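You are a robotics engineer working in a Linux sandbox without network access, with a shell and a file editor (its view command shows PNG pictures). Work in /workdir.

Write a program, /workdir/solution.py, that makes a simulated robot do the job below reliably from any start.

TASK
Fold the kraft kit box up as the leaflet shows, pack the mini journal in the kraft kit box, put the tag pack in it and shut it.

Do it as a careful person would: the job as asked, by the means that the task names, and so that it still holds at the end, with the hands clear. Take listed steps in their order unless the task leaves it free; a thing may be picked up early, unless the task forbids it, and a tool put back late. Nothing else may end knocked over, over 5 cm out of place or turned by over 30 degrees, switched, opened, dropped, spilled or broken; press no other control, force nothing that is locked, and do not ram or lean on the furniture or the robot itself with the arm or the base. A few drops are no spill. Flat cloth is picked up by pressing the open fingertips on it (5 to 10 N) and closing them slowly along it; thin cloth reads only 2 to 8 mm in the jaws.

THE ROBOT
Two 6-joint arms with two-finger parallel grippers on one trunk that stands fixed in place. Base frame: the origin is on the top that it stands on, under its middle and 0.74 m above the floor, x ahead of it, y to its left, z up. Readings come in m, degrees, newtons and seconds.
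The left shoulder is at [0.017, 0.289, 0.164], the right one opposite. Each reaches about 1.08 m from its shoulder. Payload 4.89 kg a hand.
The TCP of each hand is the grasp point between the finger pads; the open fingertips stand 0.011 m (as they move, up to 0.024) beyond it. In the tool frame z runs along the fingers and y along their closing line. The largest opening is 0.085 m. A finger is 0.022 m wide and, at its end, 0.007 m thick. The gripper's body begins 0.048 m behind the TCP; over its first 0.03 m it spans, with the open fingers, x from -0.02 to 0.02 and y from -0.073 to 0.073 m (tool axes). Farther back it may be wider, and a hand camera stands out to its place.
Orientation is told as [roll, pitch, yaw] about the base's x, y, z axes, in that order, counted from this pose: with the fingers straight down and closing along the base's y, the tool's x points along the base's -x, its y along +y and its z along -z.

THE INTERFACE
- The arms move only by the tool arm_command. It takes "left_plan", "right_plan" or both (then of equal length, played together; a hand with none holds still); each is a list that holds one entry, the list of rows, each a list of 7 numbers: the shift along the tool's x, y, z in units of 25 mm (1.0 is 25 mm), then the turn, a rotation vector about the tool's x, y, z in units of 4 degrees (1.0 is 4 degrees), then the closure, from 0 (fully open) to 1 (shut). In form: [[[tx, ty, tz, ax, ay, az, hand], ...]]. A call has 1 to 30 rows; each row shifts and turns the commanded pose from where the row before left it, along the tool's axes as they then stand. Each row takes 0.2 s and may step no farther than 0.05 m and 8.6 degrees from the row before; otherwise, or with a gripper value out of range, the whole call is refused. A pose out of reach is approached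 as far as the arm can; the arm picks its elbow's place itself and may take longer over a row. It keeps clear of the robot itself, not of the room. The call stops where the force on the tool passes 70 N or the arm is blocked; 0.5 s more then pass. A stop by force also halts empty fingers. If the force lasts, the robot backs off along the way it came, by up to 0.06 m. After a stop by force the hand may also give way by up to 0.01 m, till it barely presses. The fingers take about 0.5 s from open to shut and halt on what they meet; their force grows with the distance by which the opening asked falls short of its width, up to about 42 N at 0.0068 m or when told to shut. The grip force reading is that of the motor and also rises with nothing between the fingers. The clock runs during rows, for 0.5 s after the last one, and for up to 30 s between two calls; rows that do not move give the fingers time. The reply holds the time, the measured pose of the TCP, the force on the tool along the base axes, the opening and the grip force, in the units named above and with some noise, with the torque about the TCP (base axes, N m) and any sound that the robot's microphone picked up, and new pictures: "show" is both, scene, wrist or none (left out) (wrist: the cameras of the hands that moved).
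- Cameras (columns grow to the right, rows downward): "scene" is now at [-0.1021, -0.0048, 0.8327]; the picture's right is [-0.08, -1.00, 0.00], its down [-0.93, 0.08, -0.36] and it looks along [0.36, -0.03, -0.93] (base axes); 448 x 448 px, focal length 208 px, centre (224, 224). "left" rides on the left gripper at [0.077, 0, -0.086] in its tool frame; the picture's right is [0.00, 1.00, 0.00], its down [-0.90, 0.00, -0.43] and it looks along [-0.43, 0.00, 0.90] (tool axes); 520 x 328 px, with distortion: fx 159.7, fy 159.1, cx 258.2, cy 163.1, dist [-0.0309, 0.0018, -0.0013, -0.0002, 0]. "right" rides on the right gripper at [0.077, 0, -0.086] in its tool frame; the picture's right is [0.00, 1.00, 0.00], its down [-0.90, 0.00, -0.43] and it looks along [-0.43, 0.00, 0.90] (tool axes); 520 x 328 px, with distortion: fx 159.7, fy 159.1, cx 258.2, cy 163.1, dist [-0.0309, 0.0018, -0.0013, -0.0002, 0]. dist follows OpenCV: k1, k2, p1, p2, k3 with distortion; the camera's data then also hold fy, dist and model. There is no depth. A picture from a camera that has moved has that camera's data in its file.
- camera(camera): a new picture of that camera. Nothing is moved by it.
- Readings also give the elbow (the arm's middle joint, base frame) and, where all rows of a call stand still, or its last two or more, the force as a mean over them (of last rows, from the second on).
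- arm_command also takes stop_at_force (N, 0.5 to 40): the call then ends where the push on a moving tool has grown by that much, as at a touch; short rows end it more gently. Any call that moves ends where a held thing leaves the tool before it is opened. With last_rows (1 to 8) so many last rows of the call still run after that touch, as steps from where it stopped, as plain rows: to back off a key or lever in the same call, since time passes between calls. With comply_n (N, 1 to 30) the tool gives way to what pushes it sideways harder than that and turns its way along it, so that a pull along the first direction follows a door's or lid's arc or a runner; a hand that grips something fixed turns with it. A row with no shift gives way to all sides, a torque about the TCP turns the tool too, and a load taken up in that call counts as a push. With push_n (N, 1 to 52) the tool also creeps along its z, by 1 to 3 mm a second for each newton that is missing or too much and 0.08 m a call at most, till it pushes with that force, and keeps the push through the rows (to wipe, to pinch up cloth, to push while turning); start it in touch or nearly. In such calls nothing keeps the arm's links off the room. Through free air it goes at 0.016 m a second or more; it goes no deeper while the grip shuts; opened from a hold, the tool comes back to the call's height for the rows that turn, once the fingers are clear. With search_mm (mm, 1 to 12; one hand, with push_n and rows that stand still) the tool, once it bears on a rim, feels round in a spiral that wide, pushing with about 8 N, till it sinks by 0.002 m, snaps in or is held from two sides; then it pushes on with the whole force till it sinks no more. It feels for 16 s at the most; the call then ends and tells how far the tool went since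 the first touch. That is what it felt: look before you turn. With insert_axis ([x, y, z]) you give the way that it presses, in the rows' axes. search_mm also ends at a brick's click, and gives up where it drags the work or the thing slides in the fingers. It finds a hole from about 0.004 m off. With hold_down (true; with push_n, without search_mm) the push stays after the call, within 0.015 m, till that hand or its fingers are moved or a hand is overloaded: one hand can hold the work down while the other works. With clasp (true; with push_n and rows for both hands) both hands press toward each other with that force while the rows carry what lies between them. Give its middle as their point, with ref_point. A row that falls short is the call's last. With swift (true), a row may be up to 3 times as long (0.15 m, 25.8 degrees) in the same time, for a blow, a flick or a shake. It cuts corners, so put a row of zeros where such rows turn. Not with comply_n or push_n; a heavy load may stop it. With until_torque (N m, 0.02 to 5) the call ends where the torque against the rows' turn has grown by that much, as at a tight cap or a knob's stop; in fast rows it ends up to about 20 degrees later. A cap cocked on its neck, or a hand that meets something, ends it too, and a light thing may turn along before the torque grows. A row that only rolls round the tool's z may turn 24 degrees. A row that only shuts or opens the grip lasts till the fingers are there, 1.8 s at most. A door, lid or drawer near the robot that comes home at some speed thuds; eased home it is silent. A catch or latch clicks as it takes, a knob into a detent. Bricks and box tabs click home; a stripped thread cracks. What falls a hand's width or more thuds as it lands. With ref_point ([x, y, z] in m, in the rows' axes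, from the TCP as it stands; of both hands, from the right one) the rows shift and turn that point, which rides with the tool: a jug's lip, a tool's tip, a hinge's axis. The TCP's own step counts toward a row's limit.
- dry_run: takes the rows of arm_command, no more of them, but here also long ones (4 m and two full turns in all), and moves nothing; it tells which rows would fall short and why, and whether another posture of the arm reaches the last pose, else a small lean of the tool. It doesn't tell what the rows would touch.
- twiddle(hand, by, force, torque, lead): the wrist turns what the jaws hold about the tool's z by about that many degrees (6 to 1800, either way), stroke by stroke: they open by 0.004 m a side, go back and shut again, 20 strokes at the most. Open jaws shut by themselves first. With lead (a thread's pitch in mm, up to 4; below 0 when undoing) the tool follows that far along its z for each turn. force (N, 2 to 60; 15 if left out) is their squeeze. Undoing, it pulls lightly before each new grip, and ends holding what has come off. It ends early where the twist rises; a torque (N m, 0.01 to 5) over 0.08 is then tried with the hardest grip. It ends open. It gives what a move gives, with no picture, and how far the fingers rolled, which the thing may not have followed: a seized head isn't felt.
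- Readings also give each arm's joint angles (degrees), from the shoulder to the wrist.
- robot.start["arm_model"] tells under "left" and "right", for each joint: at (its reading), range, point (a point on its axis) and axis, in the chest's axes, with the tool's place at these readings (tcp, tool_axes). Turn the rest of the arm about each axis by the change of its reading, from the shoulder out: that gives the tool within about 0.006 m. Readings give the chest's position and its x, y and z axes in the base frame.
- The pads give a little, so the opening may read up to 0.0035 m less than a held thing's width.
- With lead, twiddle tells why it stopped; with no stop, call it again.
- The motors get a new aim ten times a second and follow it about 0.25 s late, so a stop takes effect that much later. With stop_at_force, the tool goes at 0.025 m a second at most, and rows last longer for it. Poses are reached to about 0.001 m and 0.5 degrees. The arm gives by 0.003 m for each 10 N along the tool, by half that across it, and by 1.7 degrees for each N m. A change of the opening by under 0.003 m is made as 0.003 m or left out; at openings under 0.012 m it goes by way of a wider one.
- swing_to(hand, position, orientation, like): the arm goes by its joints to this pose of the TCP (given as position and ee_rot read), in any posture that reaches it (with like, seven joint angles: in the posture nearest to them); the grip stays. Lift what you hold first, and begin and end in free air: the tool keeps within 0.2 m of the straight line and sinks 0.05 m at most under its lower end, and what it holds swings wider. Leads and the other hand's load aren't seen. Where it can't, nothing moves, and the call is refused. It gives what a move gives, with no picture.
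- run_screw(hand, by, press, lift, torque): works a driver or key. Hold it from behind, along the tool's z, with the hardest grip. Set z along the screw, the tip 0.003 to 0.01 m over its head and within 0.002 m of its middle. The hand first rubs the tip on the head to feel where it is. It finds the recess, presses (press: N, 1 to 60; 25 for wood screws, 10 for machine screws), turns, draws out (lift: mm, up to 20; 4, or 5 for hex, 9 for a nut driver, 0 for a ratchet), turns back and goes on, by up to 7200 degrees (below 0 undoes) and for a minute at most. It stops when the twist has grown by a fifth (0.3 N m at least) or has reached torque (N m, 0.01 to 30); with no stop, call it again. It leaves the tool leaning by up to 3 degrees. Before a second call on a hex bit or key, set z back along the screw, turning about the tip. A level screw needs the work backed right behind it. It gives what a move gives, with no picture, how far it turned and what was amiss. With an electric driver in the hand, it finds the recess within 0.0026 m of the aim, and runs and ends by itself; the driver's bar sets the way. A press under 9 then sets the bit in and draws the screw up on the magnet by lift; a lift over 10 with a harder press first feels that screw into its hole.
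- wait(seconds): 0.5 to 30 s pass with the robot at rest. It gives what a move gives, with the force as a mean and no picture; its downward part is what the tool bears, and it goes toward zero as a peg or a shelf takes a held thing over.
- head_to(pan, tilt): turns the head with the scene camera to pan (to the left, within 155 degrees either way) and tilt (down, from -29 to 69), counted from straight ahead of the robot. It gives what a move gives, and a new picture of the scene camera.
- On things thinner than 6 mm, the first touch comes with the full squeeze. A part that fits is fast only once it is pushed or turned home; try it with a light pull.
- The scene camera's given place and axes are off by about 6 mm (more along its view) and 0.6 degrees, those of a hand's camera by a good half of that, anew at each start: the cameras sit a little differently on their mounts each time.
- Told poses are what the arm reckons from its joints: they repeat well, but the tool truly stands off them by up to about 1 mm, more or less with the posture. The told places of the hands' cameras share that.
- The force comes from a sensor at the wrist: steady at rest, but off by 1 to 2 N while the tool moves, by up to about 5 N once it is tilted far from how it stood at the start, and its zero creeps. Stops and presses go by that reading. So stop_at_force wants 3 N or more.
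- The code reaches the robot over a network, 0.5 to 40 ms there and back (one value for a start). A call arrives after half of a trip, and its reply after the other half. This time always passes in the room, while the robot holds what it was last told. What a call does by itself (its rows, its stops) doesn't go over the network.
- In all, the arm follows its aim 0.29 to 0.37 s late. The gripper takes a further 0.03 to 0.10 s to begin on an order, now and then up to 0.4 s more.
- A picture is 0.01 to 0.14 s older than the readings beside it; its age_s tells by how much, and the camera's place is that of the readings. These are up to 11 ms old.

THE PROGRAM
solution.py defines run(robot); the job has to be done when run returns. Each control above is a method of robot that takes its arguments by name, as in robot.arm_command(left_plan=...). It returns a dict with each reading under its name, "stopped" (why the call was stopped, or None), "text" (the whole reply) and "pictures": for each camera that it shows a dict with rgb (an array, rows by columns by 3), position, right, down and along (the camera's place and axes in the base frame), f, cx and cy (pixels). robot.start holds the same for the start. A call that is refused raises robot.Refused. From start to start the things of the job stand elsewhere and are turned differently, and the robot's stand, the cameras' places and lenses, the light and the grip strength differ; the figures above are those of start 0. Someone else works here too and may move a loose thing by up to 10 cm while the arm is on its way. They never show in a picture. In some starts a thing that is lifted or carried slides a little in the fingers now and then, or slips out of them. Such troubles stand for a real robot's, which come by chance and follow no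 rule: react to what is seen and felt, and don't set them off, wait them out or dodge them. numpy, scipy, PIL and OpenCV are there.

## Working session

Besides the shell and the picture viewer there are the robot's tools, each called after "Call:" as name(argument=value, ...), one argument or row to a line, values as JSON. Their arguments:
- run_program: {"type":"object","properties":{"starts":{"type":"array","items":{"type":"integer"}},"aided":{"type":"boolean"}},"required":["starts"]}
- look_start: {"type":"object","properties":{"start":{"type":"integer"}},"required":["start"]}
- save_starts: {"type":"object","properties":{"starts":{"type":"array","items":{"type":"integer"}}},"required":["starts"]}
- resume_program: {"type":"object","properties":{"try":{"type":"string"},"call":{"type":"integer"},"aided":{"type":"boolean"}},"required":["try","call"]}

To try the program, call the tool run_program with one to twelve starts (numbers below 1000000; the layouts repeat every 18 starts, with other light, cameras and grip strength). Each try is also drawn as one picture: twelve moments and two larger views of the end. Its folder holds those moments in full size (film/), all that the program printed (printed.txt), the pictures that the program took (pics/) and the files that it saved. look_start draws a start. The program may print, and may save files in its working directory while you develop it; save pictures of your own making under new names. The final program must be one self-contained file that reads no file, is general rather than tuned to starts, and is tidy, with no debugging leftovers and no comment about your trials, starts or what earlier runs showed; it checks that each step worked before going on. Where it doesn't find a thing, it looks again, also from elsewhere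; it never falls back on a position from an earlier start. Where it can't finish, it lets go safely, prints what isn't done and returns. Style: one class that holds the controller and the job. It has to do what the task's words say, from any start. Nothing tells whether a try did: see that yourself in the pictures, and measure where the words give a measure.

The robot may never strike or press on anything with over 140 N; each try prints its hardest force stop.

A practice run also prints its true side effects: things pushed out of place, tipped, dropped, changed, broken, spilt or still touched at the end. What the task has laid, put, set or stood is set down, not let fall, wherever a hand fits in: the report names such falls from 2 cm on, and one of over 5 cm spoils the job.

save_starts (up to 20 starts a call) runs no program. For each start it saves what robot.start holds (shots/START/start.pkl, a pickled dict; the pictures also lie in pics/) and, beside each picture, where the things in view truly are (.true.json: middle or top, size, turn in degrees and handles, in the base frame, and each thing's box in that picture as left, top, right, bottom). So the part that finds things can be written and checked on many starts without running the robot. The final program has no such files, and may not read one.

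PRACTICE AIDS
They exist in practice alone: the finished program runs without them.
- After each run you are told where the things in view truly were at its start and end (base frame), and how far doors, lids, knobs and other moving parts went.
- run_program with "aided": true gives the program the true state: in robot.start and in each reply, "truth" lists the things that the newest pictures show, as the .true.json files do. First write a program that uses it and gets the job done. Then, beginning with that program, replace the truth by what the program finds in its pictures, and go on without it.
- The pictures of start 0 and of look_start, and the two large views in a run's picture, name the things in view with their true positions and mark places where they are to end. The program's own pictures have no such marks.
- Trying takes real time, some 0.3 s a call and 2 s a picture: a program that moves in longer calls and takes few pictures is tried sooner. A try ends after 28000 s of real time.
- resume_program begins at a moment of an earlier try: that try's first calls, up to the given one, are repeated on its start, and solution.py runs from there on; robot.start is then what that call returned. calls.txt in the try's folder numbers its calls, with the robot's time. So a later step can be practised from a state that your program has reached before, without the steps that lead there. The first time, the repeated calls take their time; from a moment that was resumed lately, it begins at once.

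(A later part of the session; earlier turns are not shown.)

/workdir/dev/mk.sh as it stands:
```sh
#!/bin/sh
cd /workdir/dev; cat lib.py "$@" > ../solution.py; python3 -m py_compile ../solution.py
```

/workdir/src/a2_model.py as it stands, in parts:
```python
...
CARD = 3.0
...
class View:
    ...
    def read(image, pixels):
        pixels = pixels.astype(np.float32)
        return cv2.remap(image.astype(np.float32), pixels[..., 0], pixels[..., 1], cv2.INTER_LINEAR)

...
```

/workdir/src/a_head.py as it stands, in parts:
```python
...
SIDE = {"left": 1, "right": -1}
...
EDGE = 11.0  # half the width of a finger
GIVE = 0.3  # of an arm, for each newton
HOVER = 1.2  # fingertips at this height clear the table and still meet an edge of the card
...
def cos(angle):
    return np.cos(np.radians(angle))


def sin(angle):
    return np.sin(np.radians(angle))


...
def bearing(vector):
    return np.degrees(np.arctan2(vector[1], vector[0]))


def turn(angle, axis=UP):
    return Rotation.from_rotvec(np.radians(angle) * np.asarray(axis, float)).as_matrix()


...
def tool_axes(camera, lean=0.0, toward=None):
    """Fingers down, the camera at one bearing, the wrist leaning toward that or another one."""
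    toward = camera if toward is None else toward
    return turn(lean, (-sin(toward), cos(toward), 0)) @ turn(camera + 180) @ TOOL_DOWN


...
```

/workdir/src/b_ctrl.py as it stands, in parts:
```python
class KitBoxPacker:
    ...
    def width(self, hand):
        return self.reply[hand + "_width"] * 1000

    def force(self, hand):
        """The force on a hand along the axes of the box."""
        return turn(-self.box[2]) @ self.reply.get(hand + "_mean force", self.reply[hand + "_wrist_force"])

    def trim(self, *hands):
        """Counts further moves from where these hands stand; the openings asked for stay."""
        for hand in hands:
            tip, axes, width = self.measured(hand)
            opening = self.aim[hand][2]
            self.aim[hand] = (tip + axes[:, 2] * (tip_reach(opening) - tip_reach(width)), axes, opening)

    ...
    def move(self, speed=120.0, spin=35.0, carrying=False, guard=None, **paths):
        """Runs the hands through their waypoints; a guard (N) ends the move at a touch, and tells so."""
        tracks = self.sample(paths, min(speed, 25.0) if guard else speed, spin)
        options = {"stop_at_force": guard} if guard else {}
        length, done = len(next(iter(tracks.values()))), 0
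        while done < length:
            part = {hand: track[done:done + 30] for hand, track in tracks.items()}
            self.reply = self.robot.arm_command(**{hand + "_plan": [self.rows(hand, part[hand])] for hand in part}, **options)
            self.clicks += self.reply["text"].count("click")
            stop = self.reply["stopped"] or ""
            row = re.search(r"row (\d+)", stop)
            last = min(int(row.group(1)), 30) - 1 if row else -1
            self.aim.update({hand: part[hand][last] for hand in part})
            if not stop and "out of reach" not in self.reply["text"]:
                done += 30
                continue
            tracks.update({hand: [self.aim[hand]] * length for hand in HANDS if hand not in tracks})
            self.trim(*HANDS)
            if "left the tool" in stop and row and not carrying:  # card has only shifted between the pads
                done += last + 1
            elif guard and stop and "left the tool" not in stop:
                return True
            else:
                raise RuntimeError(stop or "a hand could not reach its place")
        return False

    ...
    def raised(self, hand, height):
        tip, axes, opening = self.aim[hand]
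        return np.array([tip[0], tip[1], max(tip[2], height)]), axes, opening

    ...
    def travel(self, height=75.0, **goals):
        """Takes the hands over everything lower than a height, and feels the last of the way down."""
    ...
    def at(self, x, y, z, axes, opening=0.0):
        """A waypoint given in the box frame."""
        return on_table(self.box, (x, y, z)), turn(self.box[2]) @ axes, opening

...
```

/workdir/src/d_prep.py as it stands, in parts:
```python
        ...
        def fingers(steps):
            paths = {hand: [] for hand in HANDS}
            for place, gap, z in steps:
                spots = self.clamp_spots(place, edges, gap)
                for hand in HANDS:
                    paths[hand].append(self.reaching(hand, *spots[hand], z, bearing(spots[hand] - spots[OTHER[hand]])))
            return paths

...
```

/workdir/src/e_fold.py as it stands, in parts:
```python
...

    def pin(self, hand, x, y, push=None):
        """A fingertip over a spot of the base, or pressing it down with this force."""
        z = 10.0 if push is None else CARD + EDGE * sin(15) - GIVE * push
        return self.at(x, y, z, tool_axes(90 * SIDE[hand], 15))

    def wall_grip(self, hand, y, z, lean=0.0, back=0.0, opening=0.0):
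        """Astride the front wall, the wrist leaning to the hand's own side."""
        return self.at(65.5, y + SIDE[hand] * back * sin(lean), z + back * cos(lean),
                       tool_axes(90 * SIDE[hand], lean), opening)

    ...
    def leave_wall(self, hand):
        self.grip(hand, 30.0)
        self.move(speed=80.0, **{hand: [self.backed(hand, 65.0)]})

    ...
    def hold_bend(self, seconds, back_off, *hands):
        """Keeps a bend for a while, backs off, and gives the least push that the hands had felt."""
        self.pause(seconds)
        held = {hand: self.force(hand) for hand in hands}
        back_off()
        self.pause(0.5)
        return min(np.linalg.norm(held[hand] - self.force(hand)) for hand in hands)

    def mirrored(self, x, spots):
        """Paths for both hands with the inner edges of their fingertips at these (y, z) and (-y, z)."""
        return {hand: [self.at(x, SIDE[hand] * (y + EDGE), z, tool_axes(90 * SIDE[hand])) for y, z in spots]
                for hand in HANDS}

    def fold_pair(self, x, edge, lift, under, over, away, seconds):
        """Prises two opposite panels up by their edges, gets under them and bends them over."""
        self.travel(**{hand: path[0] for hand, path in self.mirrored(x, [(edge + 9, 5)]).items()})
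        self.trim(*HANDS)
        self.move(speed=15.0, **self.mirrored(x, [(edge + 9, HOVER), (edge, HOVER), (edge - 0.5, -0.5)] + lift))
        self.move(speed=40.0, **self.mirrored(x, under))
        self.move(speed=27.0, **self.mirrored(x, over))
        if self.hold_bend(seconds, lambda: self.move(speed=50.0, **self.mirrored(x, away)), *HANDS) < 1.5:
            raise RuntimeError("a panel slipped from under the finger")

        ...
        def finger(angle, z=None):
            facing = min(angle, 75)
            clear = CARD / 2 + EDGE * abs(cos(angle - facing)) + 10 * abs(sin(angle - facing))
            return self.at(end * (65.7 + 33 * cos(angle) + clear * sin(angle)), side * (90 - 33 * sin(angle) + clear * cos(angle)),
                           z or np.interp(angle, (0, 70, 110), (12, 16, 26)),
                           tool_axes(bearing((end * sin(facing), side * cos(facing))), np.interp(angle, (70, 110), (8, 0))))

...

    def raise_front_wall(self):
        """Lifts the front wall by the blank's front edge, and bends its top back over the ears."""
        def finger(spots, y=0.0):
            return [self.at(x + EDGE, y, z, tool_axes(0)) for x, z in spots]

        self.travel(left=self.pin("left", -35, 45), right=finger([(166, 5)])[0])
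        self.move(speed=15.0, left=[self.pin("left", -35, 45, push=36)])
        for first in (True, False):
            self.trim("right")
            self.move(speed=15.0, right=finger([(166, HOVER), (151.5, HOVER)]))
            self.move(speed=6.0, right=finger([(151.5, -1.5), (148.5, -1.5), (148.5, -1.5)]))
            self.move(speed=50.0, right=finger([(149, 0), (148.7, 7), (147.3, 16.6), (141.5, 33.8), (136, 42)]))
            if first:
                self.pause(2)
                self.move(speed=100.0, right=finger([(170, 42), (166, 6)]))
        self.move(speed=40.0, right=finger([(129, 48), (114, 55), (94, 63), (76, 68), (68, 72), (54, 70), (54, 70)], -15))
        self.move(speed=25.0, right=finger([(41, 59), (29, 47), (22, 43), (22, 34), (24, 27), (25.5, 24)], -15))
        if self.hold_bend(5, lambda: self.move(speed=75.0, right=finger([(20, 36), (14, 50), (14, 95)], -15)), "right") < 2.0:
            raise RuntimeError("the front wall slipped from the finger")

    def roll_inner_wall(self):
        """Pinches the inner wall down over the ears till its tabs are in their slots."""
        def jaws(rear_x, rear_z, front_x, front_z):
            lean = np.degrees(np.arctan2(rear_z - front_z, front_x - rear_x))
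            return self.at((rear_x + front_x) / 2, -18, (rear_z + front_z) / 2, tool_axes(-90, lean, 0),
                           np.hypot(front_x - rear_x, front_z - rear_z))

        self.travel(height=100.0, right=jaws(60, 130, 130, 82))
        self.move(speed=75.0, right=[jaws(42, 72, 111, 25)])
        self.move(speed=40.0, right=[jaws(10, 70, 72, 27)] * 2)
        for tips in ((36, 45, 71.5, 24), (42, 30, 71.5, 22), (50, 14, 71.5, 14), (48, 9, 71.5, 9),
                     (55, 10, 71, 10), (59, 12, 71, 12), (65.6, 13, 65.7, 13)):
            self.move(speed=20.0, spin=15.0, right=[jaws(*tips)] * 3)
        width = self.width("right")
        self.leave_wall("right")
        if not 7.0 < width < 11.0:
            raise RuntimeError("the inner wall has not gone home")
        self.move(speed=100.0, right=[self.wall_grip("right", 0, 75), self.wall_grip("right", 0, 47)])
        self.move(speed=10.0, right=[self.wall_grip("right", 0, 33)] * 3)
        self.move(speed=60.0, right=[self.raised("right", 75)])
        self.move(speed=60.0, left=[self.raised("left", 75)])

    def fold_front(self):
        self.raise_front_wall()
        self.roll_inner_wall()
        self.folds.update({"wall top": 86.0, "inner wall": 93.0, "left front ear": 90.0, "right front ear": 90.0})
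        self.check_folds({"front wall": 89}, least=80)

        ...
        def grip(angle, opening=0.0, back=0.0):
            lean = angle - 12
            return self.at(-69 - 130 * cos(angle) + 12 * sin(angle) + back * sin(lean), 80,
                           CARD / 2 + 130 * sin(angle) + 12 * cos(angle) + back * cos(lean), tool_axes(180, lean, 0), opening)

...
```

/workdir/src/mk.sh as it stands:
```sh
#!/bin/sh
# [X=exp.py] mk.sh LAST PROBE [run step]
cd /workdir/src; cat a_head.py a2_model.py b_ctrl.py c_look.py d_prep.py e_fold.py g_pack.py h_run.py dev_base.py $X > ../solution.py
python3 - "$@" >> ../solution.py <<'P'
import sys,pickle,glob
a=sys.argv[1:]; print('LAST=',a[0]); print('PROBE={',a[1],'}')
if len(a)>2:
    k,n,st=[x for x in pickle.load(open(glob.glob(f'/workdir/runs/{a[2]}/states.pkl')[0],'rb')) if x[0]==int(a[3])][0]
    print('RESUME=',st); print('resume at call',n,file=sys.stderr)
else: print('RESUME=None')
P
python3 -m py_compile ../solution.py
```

```bash
cd /workdir/runs; cat $(ls -d 037*)/moves.txt | cut -c1-200
```

```text
## [7] call 0 fold the front wall over the ears
raise_front_wall.travel 227s |L [-36.0 45.6 54.4] e[-1.0 0.6 -0.6] |R [176.6 -0.2 56.1]
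raise_front_wall.descend 230s |L [-34.4 45.3 9.6] |R [177.1 -0.0 5.5]
raise_front_wall 231s |L [-34.6 45.2 4.8] e[0.4 0.2 9.8] F[-8 -1 32] ->  err[-1.0 -0.6 -0.2]
## depth 148.5
raise_front_wall 233s |lF[-7 -2 31] |R [163.8 0.2 1.3] e[1.3 0.2 0.1] F[4 -0 -0] ->  err[-1.0 -0.6 -0.2]
raise_front_wall 235s |lF[-7 -1 31] |R [163.6 -0.0 0.1] e[4.1 -0.0 1.6] F[12 0 4] ->  err[-1.0 -0.6 -0.2]
raise_front_wall 236s |lF[-7 -1 31] |R [163.6 -0.2 0.3] e[3.6 -0.2 0.3] F[10 0 -1] ->  err[-1.0 -0.6 0.2]
raise_front_wall 237s |lF[-7 -1 31] |R [163.6 -0.4 2.7] e[3.8 -0.4 -0.3] F[11 -3 -1] -> F2 err[-1.0 -0.6 0.2]
raise_front_wall 238s |lF[-7 -1 32] |R [163.2 -0.2 7.3] e[3.5 -0.2 0.3] F[9 0 -1] -> F4 T2 err[-1.0 -0.6 0.2]
raise_front_wall 239s |lF[-7 -1 31] |R [161.5 -0.2 17.7] e[3.2 -0.2 1.1] F[10 -2 0] -> F7 T6 I5 err[-1.0 -0.6 0.2]
raise_front_wall 240s |lF[-7 -1 31] |R [176.5 0.4 5.8] ->  err[-1.0 -0.6 0.2]
## depth 150
raise_front_wall 242s |lF[-7 -1 31] |R [163.6 -0.2 1.5] F[4 2 -1] ->  err[-1.0 -0.6 0.2]
raise_front_wall 244s |lF[-7 -1 31] |R [163.7 -0.2 0.0] e[2.7 -0.2 1.5] F[7 -2 2] ->  err[-1.0 -0.6 0.2]
raise_front_wall 245s |lF[-7 -1 31] |R [163.6 -0.3 0.3] e[2.1 -0.3 0.3] F[6 1 -1] ->  err[-1.0 -0.6 0.2]
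raise_front_wall 245s |lF[-7 -1 31] |R [163.8 -0.2 2.7] e[2.5 -0.2 -0.3] F[7 -1 -1] -> F2 err[-1.0 -0.6 0.2]
raise_front_wall 246s |lF[-7 -1 31] |R [163.3 0.0 7.2] e[2.1 0.0 0.2] F[6 -2 -1] -> F4 err[-1.0 -0.6 0.2]
raise_front_wall 247s |lF[-6 -1 31] |R [162.0 -0.3 16.3] e[2.2 -0.3 -0.3] F[7 -0 -1] -> F7 T5 I4 err[-1.0 -0.6 0.2]
raise_front_wall 248s |lF[-7 -1 31] |R [177.6 -0.3 6.0] ->  err[-1.0 -0.6 0.2]
## depth 148.5
raise_front_wall 250s |lF[-6 -1 31] |R [164.0 0.5 1.3] e[1.5 0.5 0.1] F[4 -0 -1] ->  err[-1.0 -0.6 0.2]
raise_front_wall 252s |lF[-6 -0 31] |R [163.6 0.1 0.0] e[4.1 0.1 1.5] F[12 0 1] ->  err[-1.0 -0.6 0.2]
raise_front_wall 253s |lF[-6 -1 31] |R [163.5 -0.1 0.3] e[3.5 -0.1 0.3] F[10 -0 -1] ->  err[-1.0 -0.6 0.2]
raise_front_wall 254s |lF[-7 -1 31] |R [163.5 0.1 3.0] e[3.7 0.1 0.0] F[11 -3 -0] -> F2 err[-1.0 -0.6 0.2]
raise_front_wall 255s |lF[-7 -1 31] |R [163.1 -0.0 7.4] e[3.4 -0.0 0.4] F[10 -3 -1] -> F4 T2 err[-1.0 -0.6 0.2]
raise_front_wall 256s |lF[-7 -1 31] |R [161.6 0.1 17.7] e[3.3 0.1 1.1] F[10 -2 -0] -> F7 T6 I5 err[-1.0 -0.6 0.2]
raise_front_wall 257s |lF[-7 -0 31] |R [176.8 -0.6 6.0] ->  err[-1.0 -0.6 0.2]
## depth 147
raise_front_wall 259s |lF[-7 -0 31] |R [163.6 0.3 1.2] F[4 -0 -1] ->  err[-1.0 -0.6 0.2]
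raise_front_wall 261s |lF[-6 0 31] |R [163.4 0.6 0.2] e[5.4 0.6 1.7] F[17 -3 4] ->  err[-1.0 -0.6 0.6]
raise_front_wall 262s |lF[-7 -0 31] |R [163.2 0.5 0.5] e[4.7 0.5 0.5] F[15 -3 -1] ->  err[-0.2 -0.0 0.6]
raise_front_wall 263s |lF[-8 0 31] |R [163.2 0.2 3.3] e[4.9 0.2 0.3] F[15 -3 -0] ->  err[-0.2 -0.0 0.6]
raise_front_wall 264s |lF[-7 0 31] |R [162.4 0.1 7.8] e[4.2 0.1 0.8] F[14 -3 -0] -> F3 T3 I2 err[-0.2 -0.0 0.6]
raise_front_wall 264s |lF[-8 0 32] |R [160.8 0.2 17.2] e[4.0 0.2 0.6] F[13 -2 1] -> F6 T7 I6 err[-0.2 -0.0 0.6]
raise_front_wall 266s |lF[-8 0 31] |R [177.8 0.3 6.2] ->  err[-0.2 -0.0 0.6]
## FAIL x
## err[-0.2 -0.0 0.6] S+84 S-84 E+84 E-84
```

```bash
cd /workdir/src; python3 - <<'E'
s=open('b_ctrl.py').read()
s=s.replace("done += last + 1","done += last")
open('b_ctrl.py','w').write(s)
s=open('e_fold.py').read()
a=s.index("    def mirrored(self"); b=s.index("    def fold_pair")
s=s[:a]+'''    def prise(self, edges):
        """Lifts the free edge of a flat panel with each hand, till it lies well up the shut fingers.

        An edge is (x, y, outward bearing, length of its panel). One finger presses on the edge
        and takes it up by friction; the other, which has stayed low, then takes it over.
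        """
        def paths(*stages):
            result = {hand: [] for hand in edges}
            for hand, (x, y, outward, length) in edges.items():
                for gaps, heights, lift in stages:
                    along = np.array([-sin(outward), cos(outward), 0]) * SIDE[hand]
                    first, second = (np.array([x, y, z]) + along * offset + np.array([cos(outward), sin(outward), 0])
                                     * (EDGE + gap - length + np.sqrt(length ** 2 - lift ** 2))
                                     for gap, z, offset in zip(gaps, heights, (20, -20)))
                    span = np.linalg.norm(first - second)
                    swing = np.cross(along, (first - second) / span)
                    axes = turn(np.degrees(np.arcsin(np.linalg.norm(swing))), swing / np.linalg.norm(swing)) @ tool_axes(outward)
                    result[hand].append(self.at(*(first + second) / 2, axes, span - 7))
            return result

        self.travel(**{hand: path[0] for hand, path in paths(((12, 18), (5, 7), 0)).items()})
        self.trim(*edges)
        self.move(speed=15.0, **paths(((12, 18), (HOVER, 3), 0), ((-1, 5), (HOVER, 3), 0)))
        self.move(speed=6.0, **paths(((-1, 5), (-1, 2), 0), ((-3.5, 3), (-1, 2), 0)))
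        self.move(speed=20.0, **paths(((-3.5, 3), (6, 2), 6), ((-3.5, 3), (13, 2), 13)))
        self.move(speed=10.0, **paths(((-3, -3), (13, 2), 13), ((3, -3), (13, 2), 13)))

'''+s[a:]
a=s.index('''        self.travel(left=self.pin("left", -35, 45), right=finger([(166, 5)])[0])'''); b=s.index("        self.move(speed=25.0, right=finger([(41, 59)")
s=s[:a]+'''        self.travel(left=self.pin("left", -35, 45))
        self.move(speed=15.0, left=[self.pin("left", -35, 45, push=36)])
        self.prise({"right": (152.5, 0, 0, 83.5)})
        self.move(speed=25.0, right=finger([(147, 10), (143, 19)]))
        self.move(speed=40.0, right=finger([(137, 29), (128, 40), (114, 52), (94, 63), (76, 68), (68, 72), (54, 70), (54, 70)], -15))
'''+s[b:]
open('e_fold.py','w').write(s)
E
X= sh mk.sh 7 "'raise_front_wall':'FTI','prise':'FTI','roll_inner_wall':'FTI'" 036_start2 7
```

```text
resume at call 120
```

Call:
resume_program(
  try="036_start2",
  call=120,
  aided=true,
)

```text
start 2: the program ran to its end; ended at 259 s after 35 calls; force stops 0; side effects: kit box is still touched; picture: runs/038_start2/film.png
truly, at the start (base frame, m): kraft kit box middle [0.195, 0.011, 0.002], turned 102.0 degrees; mini journal middle [0.194, -0.279, 0.009], turned 28.0 degrees; kraft kit box inside top [0.194, 0.011, 0.003], turned 102.0 degrees; tag pack middle [0.209, 0.187, 0.008], turned -54.0 degrees; kraft kit box inner wall middle [0.326, 0.04, 0.002], turned to 0.0 degrees (shut 90.0, open 0.0); kraft kit box wall top middle [0.305, 0.035, 0.002], turned to -0.0 degrees (shut 90.0, open 0.0); kraft kit box front wall middle [0.282, 0.03, 0.002], turned to -0.0 degrees (shut 90.0, open 0.0); kraft kit box right front ear middle [0.261, 0.134, 0.002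], turned to 0.0 degrees (shut 90.0, open 0.0)
truly, at the end (base frame, m): kraft kit box middle [0.211, 0.021, 0.001], turned 55.0 degrees; mini journal middle [0.302, -0.272, 0.009], turned 10.0 degrees; kraft kit box inside top [0.209, 0.022, 0.003], turned 55.0 degrees; tag pack middle [0.307, 0.276, 0.008], turned -27.0 degrees; kraft kit box right side middle [0.262, 0.094, 0.021], turned to 84.3 degrees (shut 90.0, open 0.0); kraft kit box right back ear middle [0.191, 0.146, 0.02], turned to -4.6 degrees (shut 90.0, open 0.0); kraft kit box back wall middle [0.138, 0.072, 0.002], turned to 0.3 degrees (shut 90.0, open 0.0); kraft kit box right front ear middle [0.304, 0.035, 0.023], turned to 83.8 degrees (shut 90.0, open 0.0); kraft kit box left front ear middle [0.229, -0.071, 0.023], turned to 83.6 degrees (shut 90.0, open 0.0); kraft kit box left side middle [0.16, -0.051, 0.021], turned to 84.1 degrees (shut 90.0, open 0.0); kraft kit box front wall middle [0.283, -0.03, 0.002], turned to -0.0 degrees (shut 90.0, open 0.0); kraft kit box wall top middle [0.302, -0.043, 0.002], turned to -0.1 degrees (shut 90.0, open 0.0); kraft kit box lid middle [0.07, 0.12, 0.002], turned to -0.0 degrees (shut 90.0, open 0.0); kraft kit box right lid wing middle [0.123, 0.201, 0.002], turned to 0.1 degrees (shut 90.0, open 0.0); kraft kit box left back ear middle [0.087, -0.002, 0.021], turned to -4.0 degrees (shut 90.0, open 0.0); kraft kit box inner wall middle [0.32, -0.056, 0.002], turned to -0.0 degrees (shut 90.0, open 0.0)
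truly, parts that move: kraft kit box inner wall turns from 90 (shut) to 0 (open) degrees: 0 at the start, 0 to 0 on the way, -0 at the end; kraft kit box wall top turns from 90 (shut) to 0 (open) degrees: -0 at the start, -0.1 to -0 on the way, -0.1 at the end; kraft kit box front wall turns from 90 (shut) to 0 (open) degrees: -0 at the start, -0 to -0 on the way, -0 at the end; kraft kit box right front ear turns from 90 (shut) to 0 (open) degrees: 0 at the start, 0 to 83.8 on the way, 83.8 at the end; kraft kit box right side turns from 90 (shut) to 0 (open) degrees: 84.3 at the start, 84.3 to 84.3 on the way, 84.3 at the end; kraft kit box left side turns from 90 (shut) to 0 (open) degrees: 84.2 at the start, 84.1 to 84.2 on the way, 84.1 at the end; kraft kit box left front ear turns from 90 (shut) to 0 (open) degrees: 83.6 at the start, 83.6 to 83.6 on the way, 83.6 at the end; kraft kit box right back ear turns from 90 (shut) to 0 (open) degrees: -4.6 at the start, -4.6 to -4.6 on the way, -4.6 at the end
```

```bash
cd /workdir/runs; cat $(ls -d 038*)/moves.txt | cut -c1-200
```

```text
## [7] call 0 fold the front wall over the ears
raise_front_wall.travel 225s |L [-36.3 45.1 54.8] e[-1.3 0.1 -0.2]
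raise_front_wall.descend 227s |L [-34.6 45.5 9.9]
raise_front_wall 229s |L [-34.4 45.6 4.8] e[0.6 0.6 9.8] F[-7 -1 31] ->  err[-1.0 -0.6 -0.2]
prise.travel 232s |lF[-7 -2 31] |R [178.1 0.1 55.7] w34.0
prise.descend 235s |lF[-6 -1 31] |R [179.1 -0.4 5.3] w34.0
prise 237s |lF[-6 -1 31] |R [166.5 -0.1 2.7] F[7 -0 -0] w33.6 ->  err[-1.0 -0.6 -0.2]
prise 238s |lF[-6 -1 31] |R [164.5 0.7 3.9] e[1.3 0.7 3.4] F[5 -1 7] w34.0 ->  err[-1.0 -0.6 -0.2]
prise 240s |lF[-6 -1 31] |R [161.8 -0.3 8.0] w34.0 ->  err[-1.0 -0.6 -0.2]
prise 241s |lF[-6 -1 31] |R [162.3 0.0 8.4] w34.0 ->  err[-1.6 0.2 -0.2]
raise_front_wall 242s |lF[-6 -1 31] |R [154.1 0.0 19.5] ->  err[-1.6 0.2 -0.2]
raise_front_wall 247s |lF[-5 -1 31] |R [64.5 -14.4 70.2] ->  err[-1.6 0.2 0.2]
raise_front_wall 251s |lF[-5 -1 30] |R [36.4 -14.5 25.2] e[-0.1 0.5 1.2] ->  err[-1.6 0.2 0.2]
raise_front_wall.hold_bend 258s |lF[-4 -1 30] |R [25.4 -14.7 96.0]
##  push 1.0
## FAIL the front wall slipped from the finger
## err[-2.4 -0.3 0.2] S+84 S-84 E+84 E-84
```

```bash
cd /workdir/src; python3 - <<'E'
s=open('e_fold.py').read()
a=s.index("        self.travel(**{hand: path[0] for hand, path in paths(((12, 18)"); b=s.index("        self.move(speed=20.0, **paths(((-3.5, 3), (6, 2)")
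s=s[:a]+'''        self.travel(**{hand: path[0] for hand, path in paths(((10, 15), (5, 6), 0)).items()})
        self.trim(*edges)
        self.move(speed=15.0, **paths(((2.5, 8), (2, 3), 0), ((2.5, 8), (-1, 1.5), 0)))
        self.move(speed=6.0, **paths(((-3, 3), (-1, 1.5), 0)))
'''+s[b:]
s=s.replace("paths(((-3.5, 3), (6, 2), 6), ((-3.5, 3), (13, 2), 13))","paths(((-3, 3), (6, 2), 6), ((-3, 3), (13, 2), 13))")
open('e_fold.py','w').write(s)
E
X= sh mk.sh 7 "'raise_front_wall':'FTI','prise':'FTI','roll_inner_wall':'FTI'" 036_start2 7
```

```text
resume at call 120
```

Call:
resume_program(
  try="036_start2",
  call=120,
  aided=true,
)

```text
start 2: the program ran to its end; ended at 260 s after 36 calls; force stops 0; side effects: kit box is still touched; picture: runs/039_start2/film.png
truly, at the start (base frame, m): kraft kit box middle [0.195, 0.011, 0.002], turned 102.0 degrees; mini journal middle [0.194, -0.279, 0.009], turned 28.0 degrees; kraft kit box inside top [0.194, 0.011, 0.003], turned 102.0 degrees; tag pack middle [0.209, 0.187, 0.008], turned -54.0 degrees; kraft kit box inner wall middle [0.326, 0.04, 0.002], turned to 0.0 degrees (shut 90.0, open 0.0); kraft kit box wall top middle [0.305, 0.035, 0.002], turned to -0.0 degrees (shut 90.0, open 0.0); kraft kit box front wall middle [0.282, 0.03, 0.002], turned to -0.0 degrees (shut 90.0, open 0.0); kraft kit box right front ear middle [0.261, 0.134, 0.002], turned to 0.0 degrees (shut 90.0, open 0.0)
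truly, at the end (base frame, m): kraft kit box middle [0.205, 0.021, 0.001], turned 51.0 degrees; mini journal middle [0.302, -0.272, 0.009], turned 10.0 degrees; kraft kit box inside top [0.204, 0.023, 0.003], turned 51.0 degrees; tag pack middle [0.307, 0.276, 0.008], turned -27.0 degrees; kraft kit box right side middle [0.26, 0.091, 0.021], turned to 84.2 degrees (shut 90.0, open 0.0); kraft kit box right back ear middle [0.192, 0.147, 0.02], turned to -4.6 degrees (shut 90.0, open 0.0); kraft kit box back wall middle [0.135, 0.077, 0.002], turned to 0.3 degrees (shut 90.0, open 0.0); kraft kit box right front ear middle [0.299, 0.029, 0.023], turned to 83.7 degrees (shut 90.0, open 0.0); kraft kit box left front ear middle [0.218, -0.072, 0.023], turned to 83.6 degrees (shut 90.0, open 0.0); kraft kit box left side middle [0.15, -0.048, 0.021], turned to 84.0 degrees (shut 90.0, open 0.0); kraft kit box front wall middle [0.274, -0.034, 0.002], turned to 0.2 degrees (shut 90.0, open 0.0); kraft kit box wall top middle [0.292, -0.048, 0.002], turned to -0.3 degrees (shut 90.0, open 0.0); kraft kit box right lid wing middle [0.128, 0.206, 0.002], turned to 0.1 degrees (shut 90.0, open 0.0); kraft kit box lid middle [0.07, 0.129, 0.002], turned to -0.3 degrees (shut 90.0, open 0.0); kraft kit box left back ear middle [0.08, 0.006, 0.021], turned to -4.0 degrees (shut 90.0, open 0.0); kraft kit box inner wall middle [0.31, -0.062, 0.002], turned to -0.1 degrees (shut 90.0, open 0.0)
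truly, parts that move: kraft kit box inner wall turns from 90 (shut) to 0 (open) degrees: 0 at the start, -0.1 to 8.2 on the way, -0.1 at the end; kraft kit box wall top turns from 90 (shut) to 0 (open) degrees: -0 at the start, -0.3 to 8.6 on the way, -0.3 at the end; kraft kit box front wall turns from 90 (shut) to 0 (open) degrees: -0 at the start, -0 to 5.3 on the way, 0.2 at the end; kraft kit box right front ear turns from 90 (shut) to 0 (open) degrees: 0 at the start, 0 to 83.8 on the way, 83.7 at the end; kraft kit box right side turns from 90 (shut) to 0 (open) degrees: 84.3 at the start, 84.2 to 84.3 on the way, 84.2 at the end; kraft kit box left side turns from 90 (shut) to 0 (open) degrees: 84.2 at the start, 84 to 84.2 on the way, 84 at the end; kraft kit box left front ear turns from 90 (shut) to 0 (open) degrees: 83.6 at the start, 83.6 to 83.6 on the way, 83.6 at the end; kraft kit box right back ear turns from 90 (shut) to 0 (open) degrees: -4.6 at the start, -4.6 to -4.6 on the way, -4.6 at the end
```

```bash
cd /workdir/runs; cat $(ls -d 039*)/moves.txt | cut -c1-200
```

```text
## [7] call 0 fold the front wall over the ears
raise_front_wall.travel 225s |L [-36.3 45.1 54.8] e[-1.3 0.1 -0.2]
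raise_front_wall.descend 227s |L [-34.8 45.4 9.9]
raise_front_wall 229s |L [-34.5 45.5 4.8] e[0.5 0.5 9.8] F[-7 -2 31] ->  err[-1.0 -0.6 -0.2]
prise.travel 232s |lF[-7 -1 31] |R [175.8 0.4 55.8] w32.9
prise.descend 235s |lF[-6 -1 31] |R [176.0 -0.3 5.2] w32.9
prise 236s |lF[-6 -1 30] |R [168.5 -0.3 1.1] F[0 -1 3] w33.1 ->  err[-1.0 -0.6 -0.2]
prise 238s |lF[-6 -1 30] |R [166.8 0.5 1.4] e[3.3 0.5 1.2] F[10 -1 1] w32.9 ->  err[-1.0 -0.6 -0.2]
prise 239s |lF[-6 -2 31] |R [165.4 0.2 7.0] e[3.0 0.2 -0.5] F[8 -2 -1] w36.0 -> F5 T4 I3 err[-1.0 -0.6 0.2]
prise 241s |lF[-6 -2 30] |R [166.0 1.8 7.9] e[3.5 1.8 0.4] F[10 2 -0] w36.0 -> F5 T5 I4 err[-0.2 -0.0 0.6]
raise_front_wall 242s |lF[-8 -2 31] |R [158.3 0.5 20.2] e[4.3 0.5 1.2] F[12 -1 2] -> F4 T9 I8 err[1.4 1.1 1.8]
raise_front_wall 248s |lF[-5 -0 34] |R [64.6 -15.4 69.8] ->  err[3.1 2.3 3.4]
raise_front_wall 251s |lF[-5 -1 34] |R [36.7 -14.9 24.2] ->  err[3.1 2.3 3.4]
raise_front_wall.hold_bend 259s |lF[-4 -0 34] |R [24.8 -15.2 94.8]
##  push 0.7
## FAIL the front wall slipped from the finger
## err[2.5 3.1 3.4] S+84 S-84 E+84 E-84
```

```bash
cd /workdir/src; python3 - <<'E'
s=open('e_fold.py').read()
a=s.index("    def prise(self"); b=s.index("    def mirrored")
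s=s[:a]+s[b:]
a=s.index("    def raise_front_wall"); b=s.index("    def roll_inner_wall")
s=s[:a]+'''    def lift_front_edge(self):
        """One finger presses on the blank's front edge and takes it up; the other, kept low, takes it over."""
        def fingers(*stages):
            path = []
            for first_x, first_z, second_x, second_z in stages:
                span = np.array([first_x - second_x, 34.0, first_z - second_z])
                across = span / np.linalg.norm(span)
                axes = turn(bearing(across) - 90) @ turn(np.degrees(np.arcsin(across[2])), (1, 0, 0)) @ tool_axes(0)
                path.append(self.at(*(second_x + EDGE, -22, second_z) + span / 2, axes, np.linalg.norm(span) - 7))
            return path

        self.travel(right=fingers((163, 5, 168, 6))[0])
        self.trim("right")
        self.move(speed=15.0, right=fingers((155.5, 2, 160.5, 3), (155.5, -1, 160.5, 1.5)))
        self.move(speed=6.0, right=fingers((149.8, -1, 155.5, 1.5)))
        self.move(speed=20.0, right=fingers((149.5, 6, 155, 2), (148.7, 13, 154, 2)))
        self.move(speed=10.0, right=fingers((149.2, 13, 149.2, 2), (154, 13, 149.2, 2)))
        self.move(speed=30.0, right=fingers(*((x + 5, z + 11, x, z) for x, z in ((147, 10), (143.5, 20), (137, 30), (128, 39), (114, 48)))))

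    def raise_front_wall(self):
        """Lifts the front wall, and bends its top back over the ears."""
        def finger(*spots):
            return [self.at(x + EDGE, -15, z, tool_axes(0)) for x, z in spots]

        self.travel(left=self.pin("left", -35, 45))
        self.move(speed=15.0, left=[self.pin("left", -35, 45, push=36)])
        self.lift_front_edge()
        self.move(speed=40.0, right=finger((94, 61), (76, 68), (68, 72), (54, 70), (54, 70)))
        self.move(speed=25.0, right=finger((41, 59), (29, 47), (22, 43), (22, 34), (24, 27), (25.5, 24)))
        if self.hold_bend(5, lambda: self.move(speed=75.0, right=finger((20, 36), (14, 50), (14, 95))), "right") < 2.5:
            raise RuntimeError("the front wall slipped from the finger")

'''+s[b:]
open('e_fold.py','w').write(s)
E
X= sh mk.sh 15 "'raise_front_wall':'FTI','lift_front_edge':'FTI','roll_inner_wall':'FTI'" 036_start2 7
```

```text
resume at call 120
```

Call:
resume_program(
  try="036_start2",
  call=120,
  aided=true,
)

```text
start 2: the program ran to its end; ended at 298 s after 82 calls; force stops 0; side effects: none; picture: runs/040_start2/film.png
truly, at the start (base frame, m): kraft kit box middle [0.195, 0.011, 0.002], turned 102.0 degrees; mini journal middle [0.194, -0.279, 0.009], turned 28.0 degrees; kraft kit box inside top [0.194, 0.011, 0.003], turned 102.0 degrees; tag pack middle [0.209, 0.187, 0.008], turned -54.0 degrees; kraft kit box inner wall middle [0.326, 0.04, 0.002], turned to 0.0 degrees (shut 90.0, open 0.0); kraft kit box wall top middle [0.305, 0.035, 0.002], turned to -0.0 degrees (shut 90.0, open 0.0); kraft kit box front wall middle [0.282, 0.03, 0.002], turned to -0.0 degrees (shut 90.0, open 0.0); kraft kit box right front ear middle [0.261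, 0.134, 0.002], turned to 0.0 degrees (shut 90.0, open 0.0)
truly, at the end (base frame, m): kraft kit box middle [0.209, 0.021, 0.002], turned 54.0 degrees; mini journal middle [0.302, -0.272, 0.009], turned 10.0 degrees; kraft kit box inside top [0.208, 0.022, 0.003], turned 54.0 degrees; tag pack middle [0.307, 0.276, 0.008], turned -27.0 degrees; kraft kit box right side middle [0.261, 0.093, 0.021], turned to 84.3 degrees (shut 90.0, open 0.0); kraft kit box left side middle [0.158, -0.051, 0.021], turned to 84.1 degrees (shut 90.0, open 0.0); kraft kit box left front ear middle [0.227, -0.071, 0.023], turned to 83.7 degrees (shut 90.0, open 0.0); kraft kit box right front ear middle [0.302, 0.034, 0.023], turned to 83.8 degrees (shut 90.0, open 0.0); kraft kit box inner wall middle [0.272, -0.024, 0.048], turned to 67.6 degrees (shut 90.0, open 0.0); kraft kit box right back ear middle [0.19, 0.146, 0.021], turned to -4.6 degrees (shut 90.0, open 0.0); kraft kit box left back ear middle [0.085, -0.001, 0.021], turned to -3.9 degrees (shut 90.0, open 0.0); kraft kit box front wall middle [0.275, -0.026, 0.017], turned to 51.3 degrees (shut 90.0, open 0.0); kraft kit box back wall middle [0.137, 0.073, 0.002], turned to 0.0 degrees (shut 90.0, open 0.0); kraft kit box right lid wing middle [0.124, 0.202, 0.002], turned to 0.1 degrees (shut 90.0, open 0.0); kraft kit box left lid wing middle [0.011, 0.045, 0.002], turned to 0.2 degrees (shut 90.0, open 0.0); kraft kit box lid middle [0.069, 0.122, 0.002], turned to -0.0 degrees (shut 90.0, open 0.0)
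truly, parts that move: kraft kit box inner wall turns from 90 (shut) to 0 (open) degrees: 0 at the start, 0 to 121.5 on the way, 67.6 at the end; kraft kit box wall top turns from 90 (shut) to 0 (open) degrees: -0 at the start, -0.1 to 61.5 on the way, 32.5 at the end; kraft kit box front wall turns from 90 (shut) to 0 (open) degrees: -0 at the start, -0 to 90.7 on the way, 51.3 at the end; kraft kit box right front ear turns from 90 (shut) to 0 (open) degrees: 0 at the start, 0 to 93.6 on the way, 83.8 at the end; kraft kit box right side turns from 90 (shut) to 0 (open) degrees: 84.3 at the start, 82.7 to 89.1 on the way, 84.3 at the end; kraft kit box left side turns from 90 (shut) to 0 (open) degrees: 84.2 at the start, 82.5 to 89.1 on the way, 84.1 at the end; kraft kit box left front ear turns from 90 (shut) to 0 (open) degrees: 83.6 at the start, 83.6 to 89.9 on the way, 83.7 at the end; kraft kit box right back ear turns from 90 (shut) to 0 (open) degrees: -4.6 at the start, -4.6 to -4.6 on the way, -4.6 at the end
```

```bash
cd /workdir/runs; grep -E "^(raise_front|lift_front|roll_inner|##)" $(ls -d 040*)/moves.txt | cut -c1-200
```

```text
## [7] call 0 fold the front wall over the ears
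raise_front_wall.travel 225s |L [-35.9 45.1 54.5]
raise_front_wall.descend 227s |L [-34.9 45.3 10.0]
raise_front_wall 229s |L [-34.8 45.3 4.8] e[0.2 0.3 9.7] F[-8 -1 32] ->  err[-1.0 -0.6 -0.2]
lift_front_edge.travel 233s |lF[-7 -2 32] |R [176.9 -5.3 56.1] e[0.4 -0.3 1.1] w27.1
lift_front_edge.descend 236s |lF[-7 -1 31] |R [176.5 -4.1 4.9] w27.1
lift_front_edge 237s |lF[-7 -1 32] |R [169.6 -4.6 1.2] w27.1 ->  err[-1.6 0.2 -0.2]
lift_front_edge 239s |lF[-7 -1 31] |R [166.7 -4.1 1.6] e[3.1 0.9 1.3] F[10 -0 1] w26.8 ->  err[-1.6 0.2 -0.2]
lift_front_edge 241s |lF[-7 -1 32] |R [165.1 -4.5 7.7] e[2.7 0.5 0.2] F[8 1 0] w30.0 -> F5 T4 I4 err[-1.6 0.2 0.2]
lift_front_edge 243s |lF[-7 -1 32] |R [165.8 -6.7 7.8] e[3.2 -1.7 0.3] F[11 -4 1] w28.1 -> F5 T4 I4 err[-1.0 -0.6 0.2]
lift_front_edge 246s |lF[-7 -0 31] |R [127.9 -5.0 53.3] F[5 -1 1] w27.6 -> F22 T47 I14 err[-1.0 -0.6 0.2]
raise_front_wall 249s |lF[-7 -1 31] |R [65.2 -13.7 70.1] e[0.2 1.3 0.1] F[2 -1 -0] -> F85 T35 I6 err[-1.0 -0.6 0.2]
raise_front_wall 252s |lF[-6 -0 31] |R [35.9 -13.3 27.3] e[-0.6 1.7 3.3] F[-3 1 7] -> F90 T58 I78 err[-1.0 -0.6 0.2]
raise_front_wall.hold_bend 261s |lF[-3 1 33] |R [24.8 -15.1 95.4]
##  push 4.7
roll_inner_wall.travel 266s |lF[-3 1 33] |R [95.1 -17.3 105.9] F[-2 -1 -2]
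roll_inner_wall 268s |lF[-3 1 33] |R [76.3 -17.9 49.4] F[-2 -0 -2] -> F49 T32 I44 err[-1.6 0.2 0.2]
roll_inner_wall 270s |lF[-3 1 33] |R [41.3 -17.4 49.0] w75.6 -> F86 T32 I44 err[-1.6 0.2 0.2]
roll_inner_wall 273s |lF[-3 0 33] |R [56.4 -17.4 37.1] e[2.7 0.6 2.6] F[6 -3 4] w44.4 -> F79 T28 I67 err[-1.6 0.2 0.6]
roll_inner_wall 275s |lF[-4 1 33] |R [59.0 -17.0 29.9] e[2.2 1.0 3.9] F[5 -4 9] w36.7 -> F77 T18 I102 err[-1.6 0.2 0.6]
roll_inner_wall 278s |lF[-3 1 33] |R [61.3 -16.9 14.3] e[0.6 1.1 0.3] F[2 -2 1] w22.1 -> F89 T43 I112 err[-1.6 0.2 0.6]
roll_inner_wall 279s |lF[-3 1 33] |R [60.6 -16.9 10.5] e[0.9 1.1 1.5] F[3 0 3] w22.8 -> F89 T48 I108 err[-1.6 0.2 0.6]
roll_inner_wall 280s |lF[-3 1 33] |R [64.5 -16.9 10.2] e[1.5 1.1 0.2] F[5 1 0] w14.9 -> F90 T51 I118 err[-1.6 0.2 0.6]
roll_inner_wall 282s |lF[-3 1 33] |R [65.2 -17.2 10.7] e[0.2 0.8 -1.3] F[2 1 -5] w12.7 -> F90 T52 I120 err[-1.6 0.2 0.6]
roll_inner_wall 283s |lF[-3 0 33] |R [66.7 -17.4 10.5] e[1.1 0.6 -2.5] F[4 2 -8] w9.2 -> F91 T58 I121 err[-1.6 0.2 0.6]
roll_inner_wall 288s |lF[-3 0 33] |R [65.3 0.9 46.9] -> F51 T36 I81 err[-1.6 0.2 0.6]
roll_inner_wall 290s |lF[-3 0 33] |R [64.2 1.1 41.8] e[-1.3 1.1 8.8] F[-4 -7 25] -> F51 T37 I88 err[-1.6 0.2 0.6]
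roll_inner_wall 292s |lF[-3 0 33] |R [65.7 0.2 75.1] -> F51 T33 I68 err[-1.6 0.2 0.6]
roll_inner_wall 294s |L [-35.6 44.6 74.6] -> F51 T32 I68 err[-0.8 0.8 0.6]
##  look 0.81 F35 moved [-0 -1 -1] err[-0.7 0.2 -0.2] S+84 S-84 E+84 E-84 F51 T32 I68
## FAIL the front wall has not stayed up
## err[-0.7 0.2 -0.2] S+84 S-84 E+84 E-84 F51 T32 I68
```

```bash
cd /workdir/dev; grep -l "25.5" *.py; cat st2.py | head -80
```

```text
e3.py
st2.py
c_=lambda a:np.cos(np.radians(a)); s_=lambda a:np.sin(np.radians(a))
SY={'left':1,'right':-1}; OTHER={'left':'right','right':'left'}
def RV(d,h,lean=0): return d.F([0,-SY[h]*s_(lean),-c_(lean)],[0,SY[h],0])
def RN(d,n,lean=0,flip=1): return d.F([-n[0]*s_(lean),-n[1]*s_(lean),-c_(lean)],[flip*n[0],flip*n[1],0])
def sides(d,top=(66,22),hold=4):
    RL=RV(d,'left'); RR=RV(d,'right')
    d.swing('left',*d.tip((0,145,60),RL)[:2]); d.swing('right',*d.tip((0,-145,60),RR)[:2])
    def both(tag,pts,**kw):
        d.move(tag,left=[d.G(0,y+11,z,RL) for y,z in pts],right=[d.G(0,-y-11,z,RR) for y,z in pts],**kw)
    both('.down',[(134,24)]*3+[(134,4),(134,0),(128,0)])
    both('.lift',[(117,0),(117,0),(116,6),(114.5,11),(113,17),(112,22),(112,22)],v=0.003)
    both('.off',[(124,15),(132,10),(132,2)],v=0.008)
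    both('.on',[(124,2),(119,13),(111,24),(100,25),(88,25),(66,22),top],v=0.006)
    d.robot.wait(seconds=hold)
    both('sides',[(88,28),(100,30),(105,60)],v=0.02,show='wrist'); d.rebox()
def hold(d,h,x,y,depth=8,other=None):
    R=RV(d,h,15); o=OTHER[h]
    path={h:[d.G(x,y,70,R),d.G(x,y,14,R),d.G(x,y,9,R),d.G(x,y,6,R),d.G(x,y,6-depth/2,R),d.G(x,y,6-depth,R)]}
    if other: path[o]=other+other[-1:]*3
    d.move('.hold',v=0.025,**path)
def ear(d,h,sx,top=140,wait=4):
    sy=SY[h]
    def pt(a,r=33,z=None):
        b=min(a,80); lean=np.interp(a,[0,70,110],[8,8,0]); z=z or np.interp(a,[0,70,110],[12,16,26])
        m=np.array([s_(b),c_(b)]); R=RN(d,(m[0]*sx,m[1]*sy),lean)
        n=np.array([s_(a),c_(a)]); p=np.array([65.7+r*c_(a),90-r*s_(a)])+n*(1.5+11*abs(c_(a-b))+10*abs(s_(a-b)))
        return d.G(p[0]*sx,p[1]*sy,z,R)
    R=pt(0)[1]
    hold(d,OTHER[h],-25*sx,-50*sy,5,[d.G(97*sx,119*sy,70,R),d.G(97*sx,119*sy,40,R),d.G(97*sx,116*sy,12,R)])
    d.move('.ear',**{h:[pt(a) for a in (0,20,45)]},v=0.012)
    d.move('.ear',**{h:[pt(a) for a in (60,80,90,110,125,top,top,top)]},v=0.012)
    d.robot.wait(seconds=wait)
    d.move('.off',**{h:[pt(a) for a in (120,100,80,60)]+[pt(60,z=70),d.G(60*sx,110*sy,70,R)]},v=0.025)
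    d.move('.rel',**{OTHER[h]:[d.up(OTHER[h],70)]})
def straighten(d):
    RL=RV(d,'left'); RR=RV(d,'right')
    def both(tag,pts,**kw):
        d.move(tag,left=[d.G(0,y+11,z,RL) for y,z in pts],right=[d.G(0,-y-11,z,RR) for y,z in pts],**kw)
    both('.go',[(110,70),(110,28)])
    both('.push',[(95,28),(86,28),(86,28)],v=0.006)
    d.robot.wait(seconds=2)
    both('.off',[(105,28),(105,70)],v=0.015,show='wrist')
def front(d,k):
    h='right'; R=d.F([0,0,-1],[1,0,0]); T=lambda x,z,y=0:d.G(x+11,y,z,R)
    hold(d,'left',-35,45,11,[T(166,70),T(166,8),T(166,8)])
    arc=[T(69+x,z) for x,z in ((79.7,7),(78.3,16.6),(72.5,33.8),(67,42))]
    for i in (0,1):
        d.move('.in',right=[T(166,8),T(166,2),T(166,-2.5),T(158,-2.5)],v=0.02)
        d.move('.in',right=[T(148.5,-2.5)]*3,v=0.003)
        d.move('.arc',right=[T(149,0)]+arc,v=0.01)
        if i==0: d.robot.wait(seconds=2); d.move('.off',right=[T(170,42)],v=0.02)
    y=-15
    d.move('arc',right=[T(69+x,z,y) for x,z in ((60,48),(45,55),(25,63),(7,68),(-1,72),(-15,70),(-15,70))],v=0.008,show='wrist')
    for pts in (((41,59),),((29,47),(22,43)),((22,34),),((24,27),(25.5,24)))[:4-k%2]:
        d.move('over',right=[T(x,z,y) for x,z in pts+pts[-1:]],v=0.005,show='wrist')
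    d.robot.wait(seconds=5)
    d.move('.off',right=[T(20,36,y),T(14,50,y),T(14,95,y)],v=0.015,show='wrist')
def roll(d,k):
    y=-20
    def T(ax,az,bx,bz):
        t=np.degrees(np.arctan2(az-bz,bx-ax)); R=d.F([-s_(t),0,-c_(t)],[0,-1,0])
        return d.G((ax+bx)/2,y,(az+bz)/2,R,np.hypot(ax-bx,az-bz))
    d.move('.go',right=[T(60,130,130,82),T(60,130,130,82)])
    d.move('go',right=[T(42,72,111,25)],v=0.015,show='wrist')
    d.move('roll',right=[T(10,70,72,27),T(10,70,72,27)],v=0.008,show='wrist')
    for p in ((36,45,71.5,24),(42,30,71.5,22),(52,21,71.5,19),(60.5,18,71,18),(65.6,18,65.7,18)):
        d.move('roll',right=[T(*p)]*3,v=0.004,w=3,show='wrist')
    d.move('.rel',right=[T(50,18,81,18)]*4)
    d.move('rel',right=[T(50,70,81,70)],show='both')
    d.move('.rel',left=[d.up('left',70)])
```

```bash
cd /workdir/src; python3 - <<'E'
s=open('e_fold.py').read()
a=s.index("    def pin(self"); b=s.index("    def wall_grip")
s=s[:a]+'''    def pin(self, hand, x, y, push=None, level=CARD):
        """A fingertip over a spot of the box, or pressing it down with this force."""
        z = level + EDGE * sin(15) + (6.0 if push is None else -GIVE * push)
        return self.at(x, y, z, tool_axes(90 * SIDE[hand], 15))

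'''+s[b:]
a=s.index("        for tips in ((36, 45"); b=s.index("    def fold_front")
s=s[:a]+'''        for tips in ((36, 45, 71.5, 24), (42, 30, 71.5, 22), (50, 14, 71.5, 14), (48, 9, 71.5, 9),
                     (55, 10, 71, 10), (59, 12, 71, 12), (62, 12, 70, 12)):
            self.move(speed=20.0, spin=15.0, right=[jaws(*tips)] * 3)
        if not 7.0 < self.width("right") < 12.5:
            raise RuntimeError("the inner wall has not come down")
        self.move(speed=80.0, left=[self.raised("left", 65), self.pin("left", 64, 55, level=56), self.pin("left", 64, 55, level=44)])
        self.move(speed=10.0, left=[self.pin("left", 64, 55, push=28, level=42)] * 3)
        self.grip("right", 0.0)
        self.move(speed=60.0, left=[self.raised("left", 75)])
        self.leave_wall("right")

'''+s[b:]
open('e_fold.py','w').write(s)
E
X= sh mk.sh 15 "'roll_inner_wall':'FTI'" 036_start2 7
```

```text
resume at call 120
```

Call:
resume_program(
  try="036_start2",
  call=120,
  aided=true,
)

```text
start 2: the program ran to its end; ended at 297 s after 64 calls; force stops 0; side effects: none; picture: runs/041_start2/film.png
truly, at the start (base frame, m): kraft kit box middle [0.195, 0.011, 0.002], turned 102.0 degrees; mini journal middle [0.194, -0.279, 0.009], turned 28.0 degrees; kraft kit box inside top [0.194, 0.011, 0.003], turned 102.0 degrees; tag pack middle [0.209, 0.187, 0.008], turned -54.0 degrees; kraft kit box inner wall middle [0.326, 0.04, 0.002], turned to 0.0 degrees (shut 90.0, open 0.0); kraft kit box wall top middle [0.305, 0.035, 0.002], turned to -0.0 degrees (shut 90.0, open 0.0); kraft kit box front wall middle [0.282, 0.03, 0.002], turned to -0.0 degrees (shut 90.0, open 0.0); kraft kit box right front ear middle [0.261, 0.134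, 0.002], turned to 0.0 degrees (shut 90.0, open 0.0)
truly, at the end (base frame, m): kraft kit box middle [0.204, 0.016, 0.002], turned 53.0 degrees; mini journal middle [0.302, -0.272, 0.009], turned 10.0 degrees; kraft kit box inside top [0.203, 0.017, 0.003], turned 53.0 degrees; tag pack middle [0.307, 0.276, 0.008], turned -27.0 degrees; kraft kit box right side middle [0.258, 0.086, 0.021], turned to 84.3 degrees (shut 90.0, open 0.0); kraft kit box left side middle [0.151, -0.055, 0.021], turned to 84.1 degrees (shut 90.0, open 0.0); kraft kit box left front ear middle [0.22, -0.077, 0.023], turned to 83.7 degrees (shut 90.0, open 0.0); kraft kit box right front ear middle [0.298, 0.026, 0.023], turned to 83.9 degrees (shut 90.0, open 0.0); kraft kit box inner wall middle [0.265, -0.031, 0.047], turned to 70.2 degrees (shut 90.0, open 0.0); kraft kit box right back ear middle [0.189, 0.141, 0.021], turned to -4.6 degrees (shut 90.0, open 0.0); kraft kit box left back ear middle [0.08, -0.003, 0.021], turned to -3.9 degrees (shut 90.0, open 0.0); kraft kit box front wall middle [0.269, -0.034, 0.017], turned to 52.0 degrees (shut 90.0, open 0.0); kraft kit box back wall middle [0.134, 0.069, 0.002], turned to 0.2 degrees (shut 90.0, open 0.0); kraft kit box right lid wing middle [0.124, 0.198, 0.002], turned to 0.1 degrees (shut 90.0, open 0.0); kraft kit box left lid wing middle [0.007, 0.045, 0.002], turned to -0.8 degrees (shut 90.0, open 0.0); kraft kit box lid middle [0.067, 0.12, 0.002], turned to 0.1 degrees (shut 90.0, open 0.0)
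truly, parts that move: kraft kit box inner wall turns from 90 (shut) to 0 (open) degrees: 0 at the start, 0 to 120.4 on the way, 70.2 at the end; kraft kit box wall top turns from 90 (shut) to 0 (open) degrees: -0 at the start, -0.1 to 61.3 on the way, 32.4 at the end; kraft kit box front wall turns from 90 (shut) to 0 (open) degrees: -0 at the start, -0 to 90.7 on the way, 52 at the end; kraft kit box right front ear turns from 90 (shut) to 0 (open) degrees: 0 at the start, 0 to 93.5 on the way, 83.9 at the end; kraft kit box right side turns from 90 (shut) to 0 (open) degrees: 84.3 at the start, 82.6 to 87.4 on the way, 84.3 at the end; kraft kit box left side turns from 90 (shut) to 0 (open) degrees: 84.2 at the start, 82.4 to 87.4 on the way, 84.1 at the end; kraft kit box left front ear turns from 90 (shut) to 0 (open) degrees: 83.6 at the start, 83.6 to 93.5 on the way, 83.7 at the end; kraft kit box right back ear turns from 90 (shut) to 0 (open) degrees: -4.6 at the start, -4.6 to -4.6 on the way, -4.6 at the end
```

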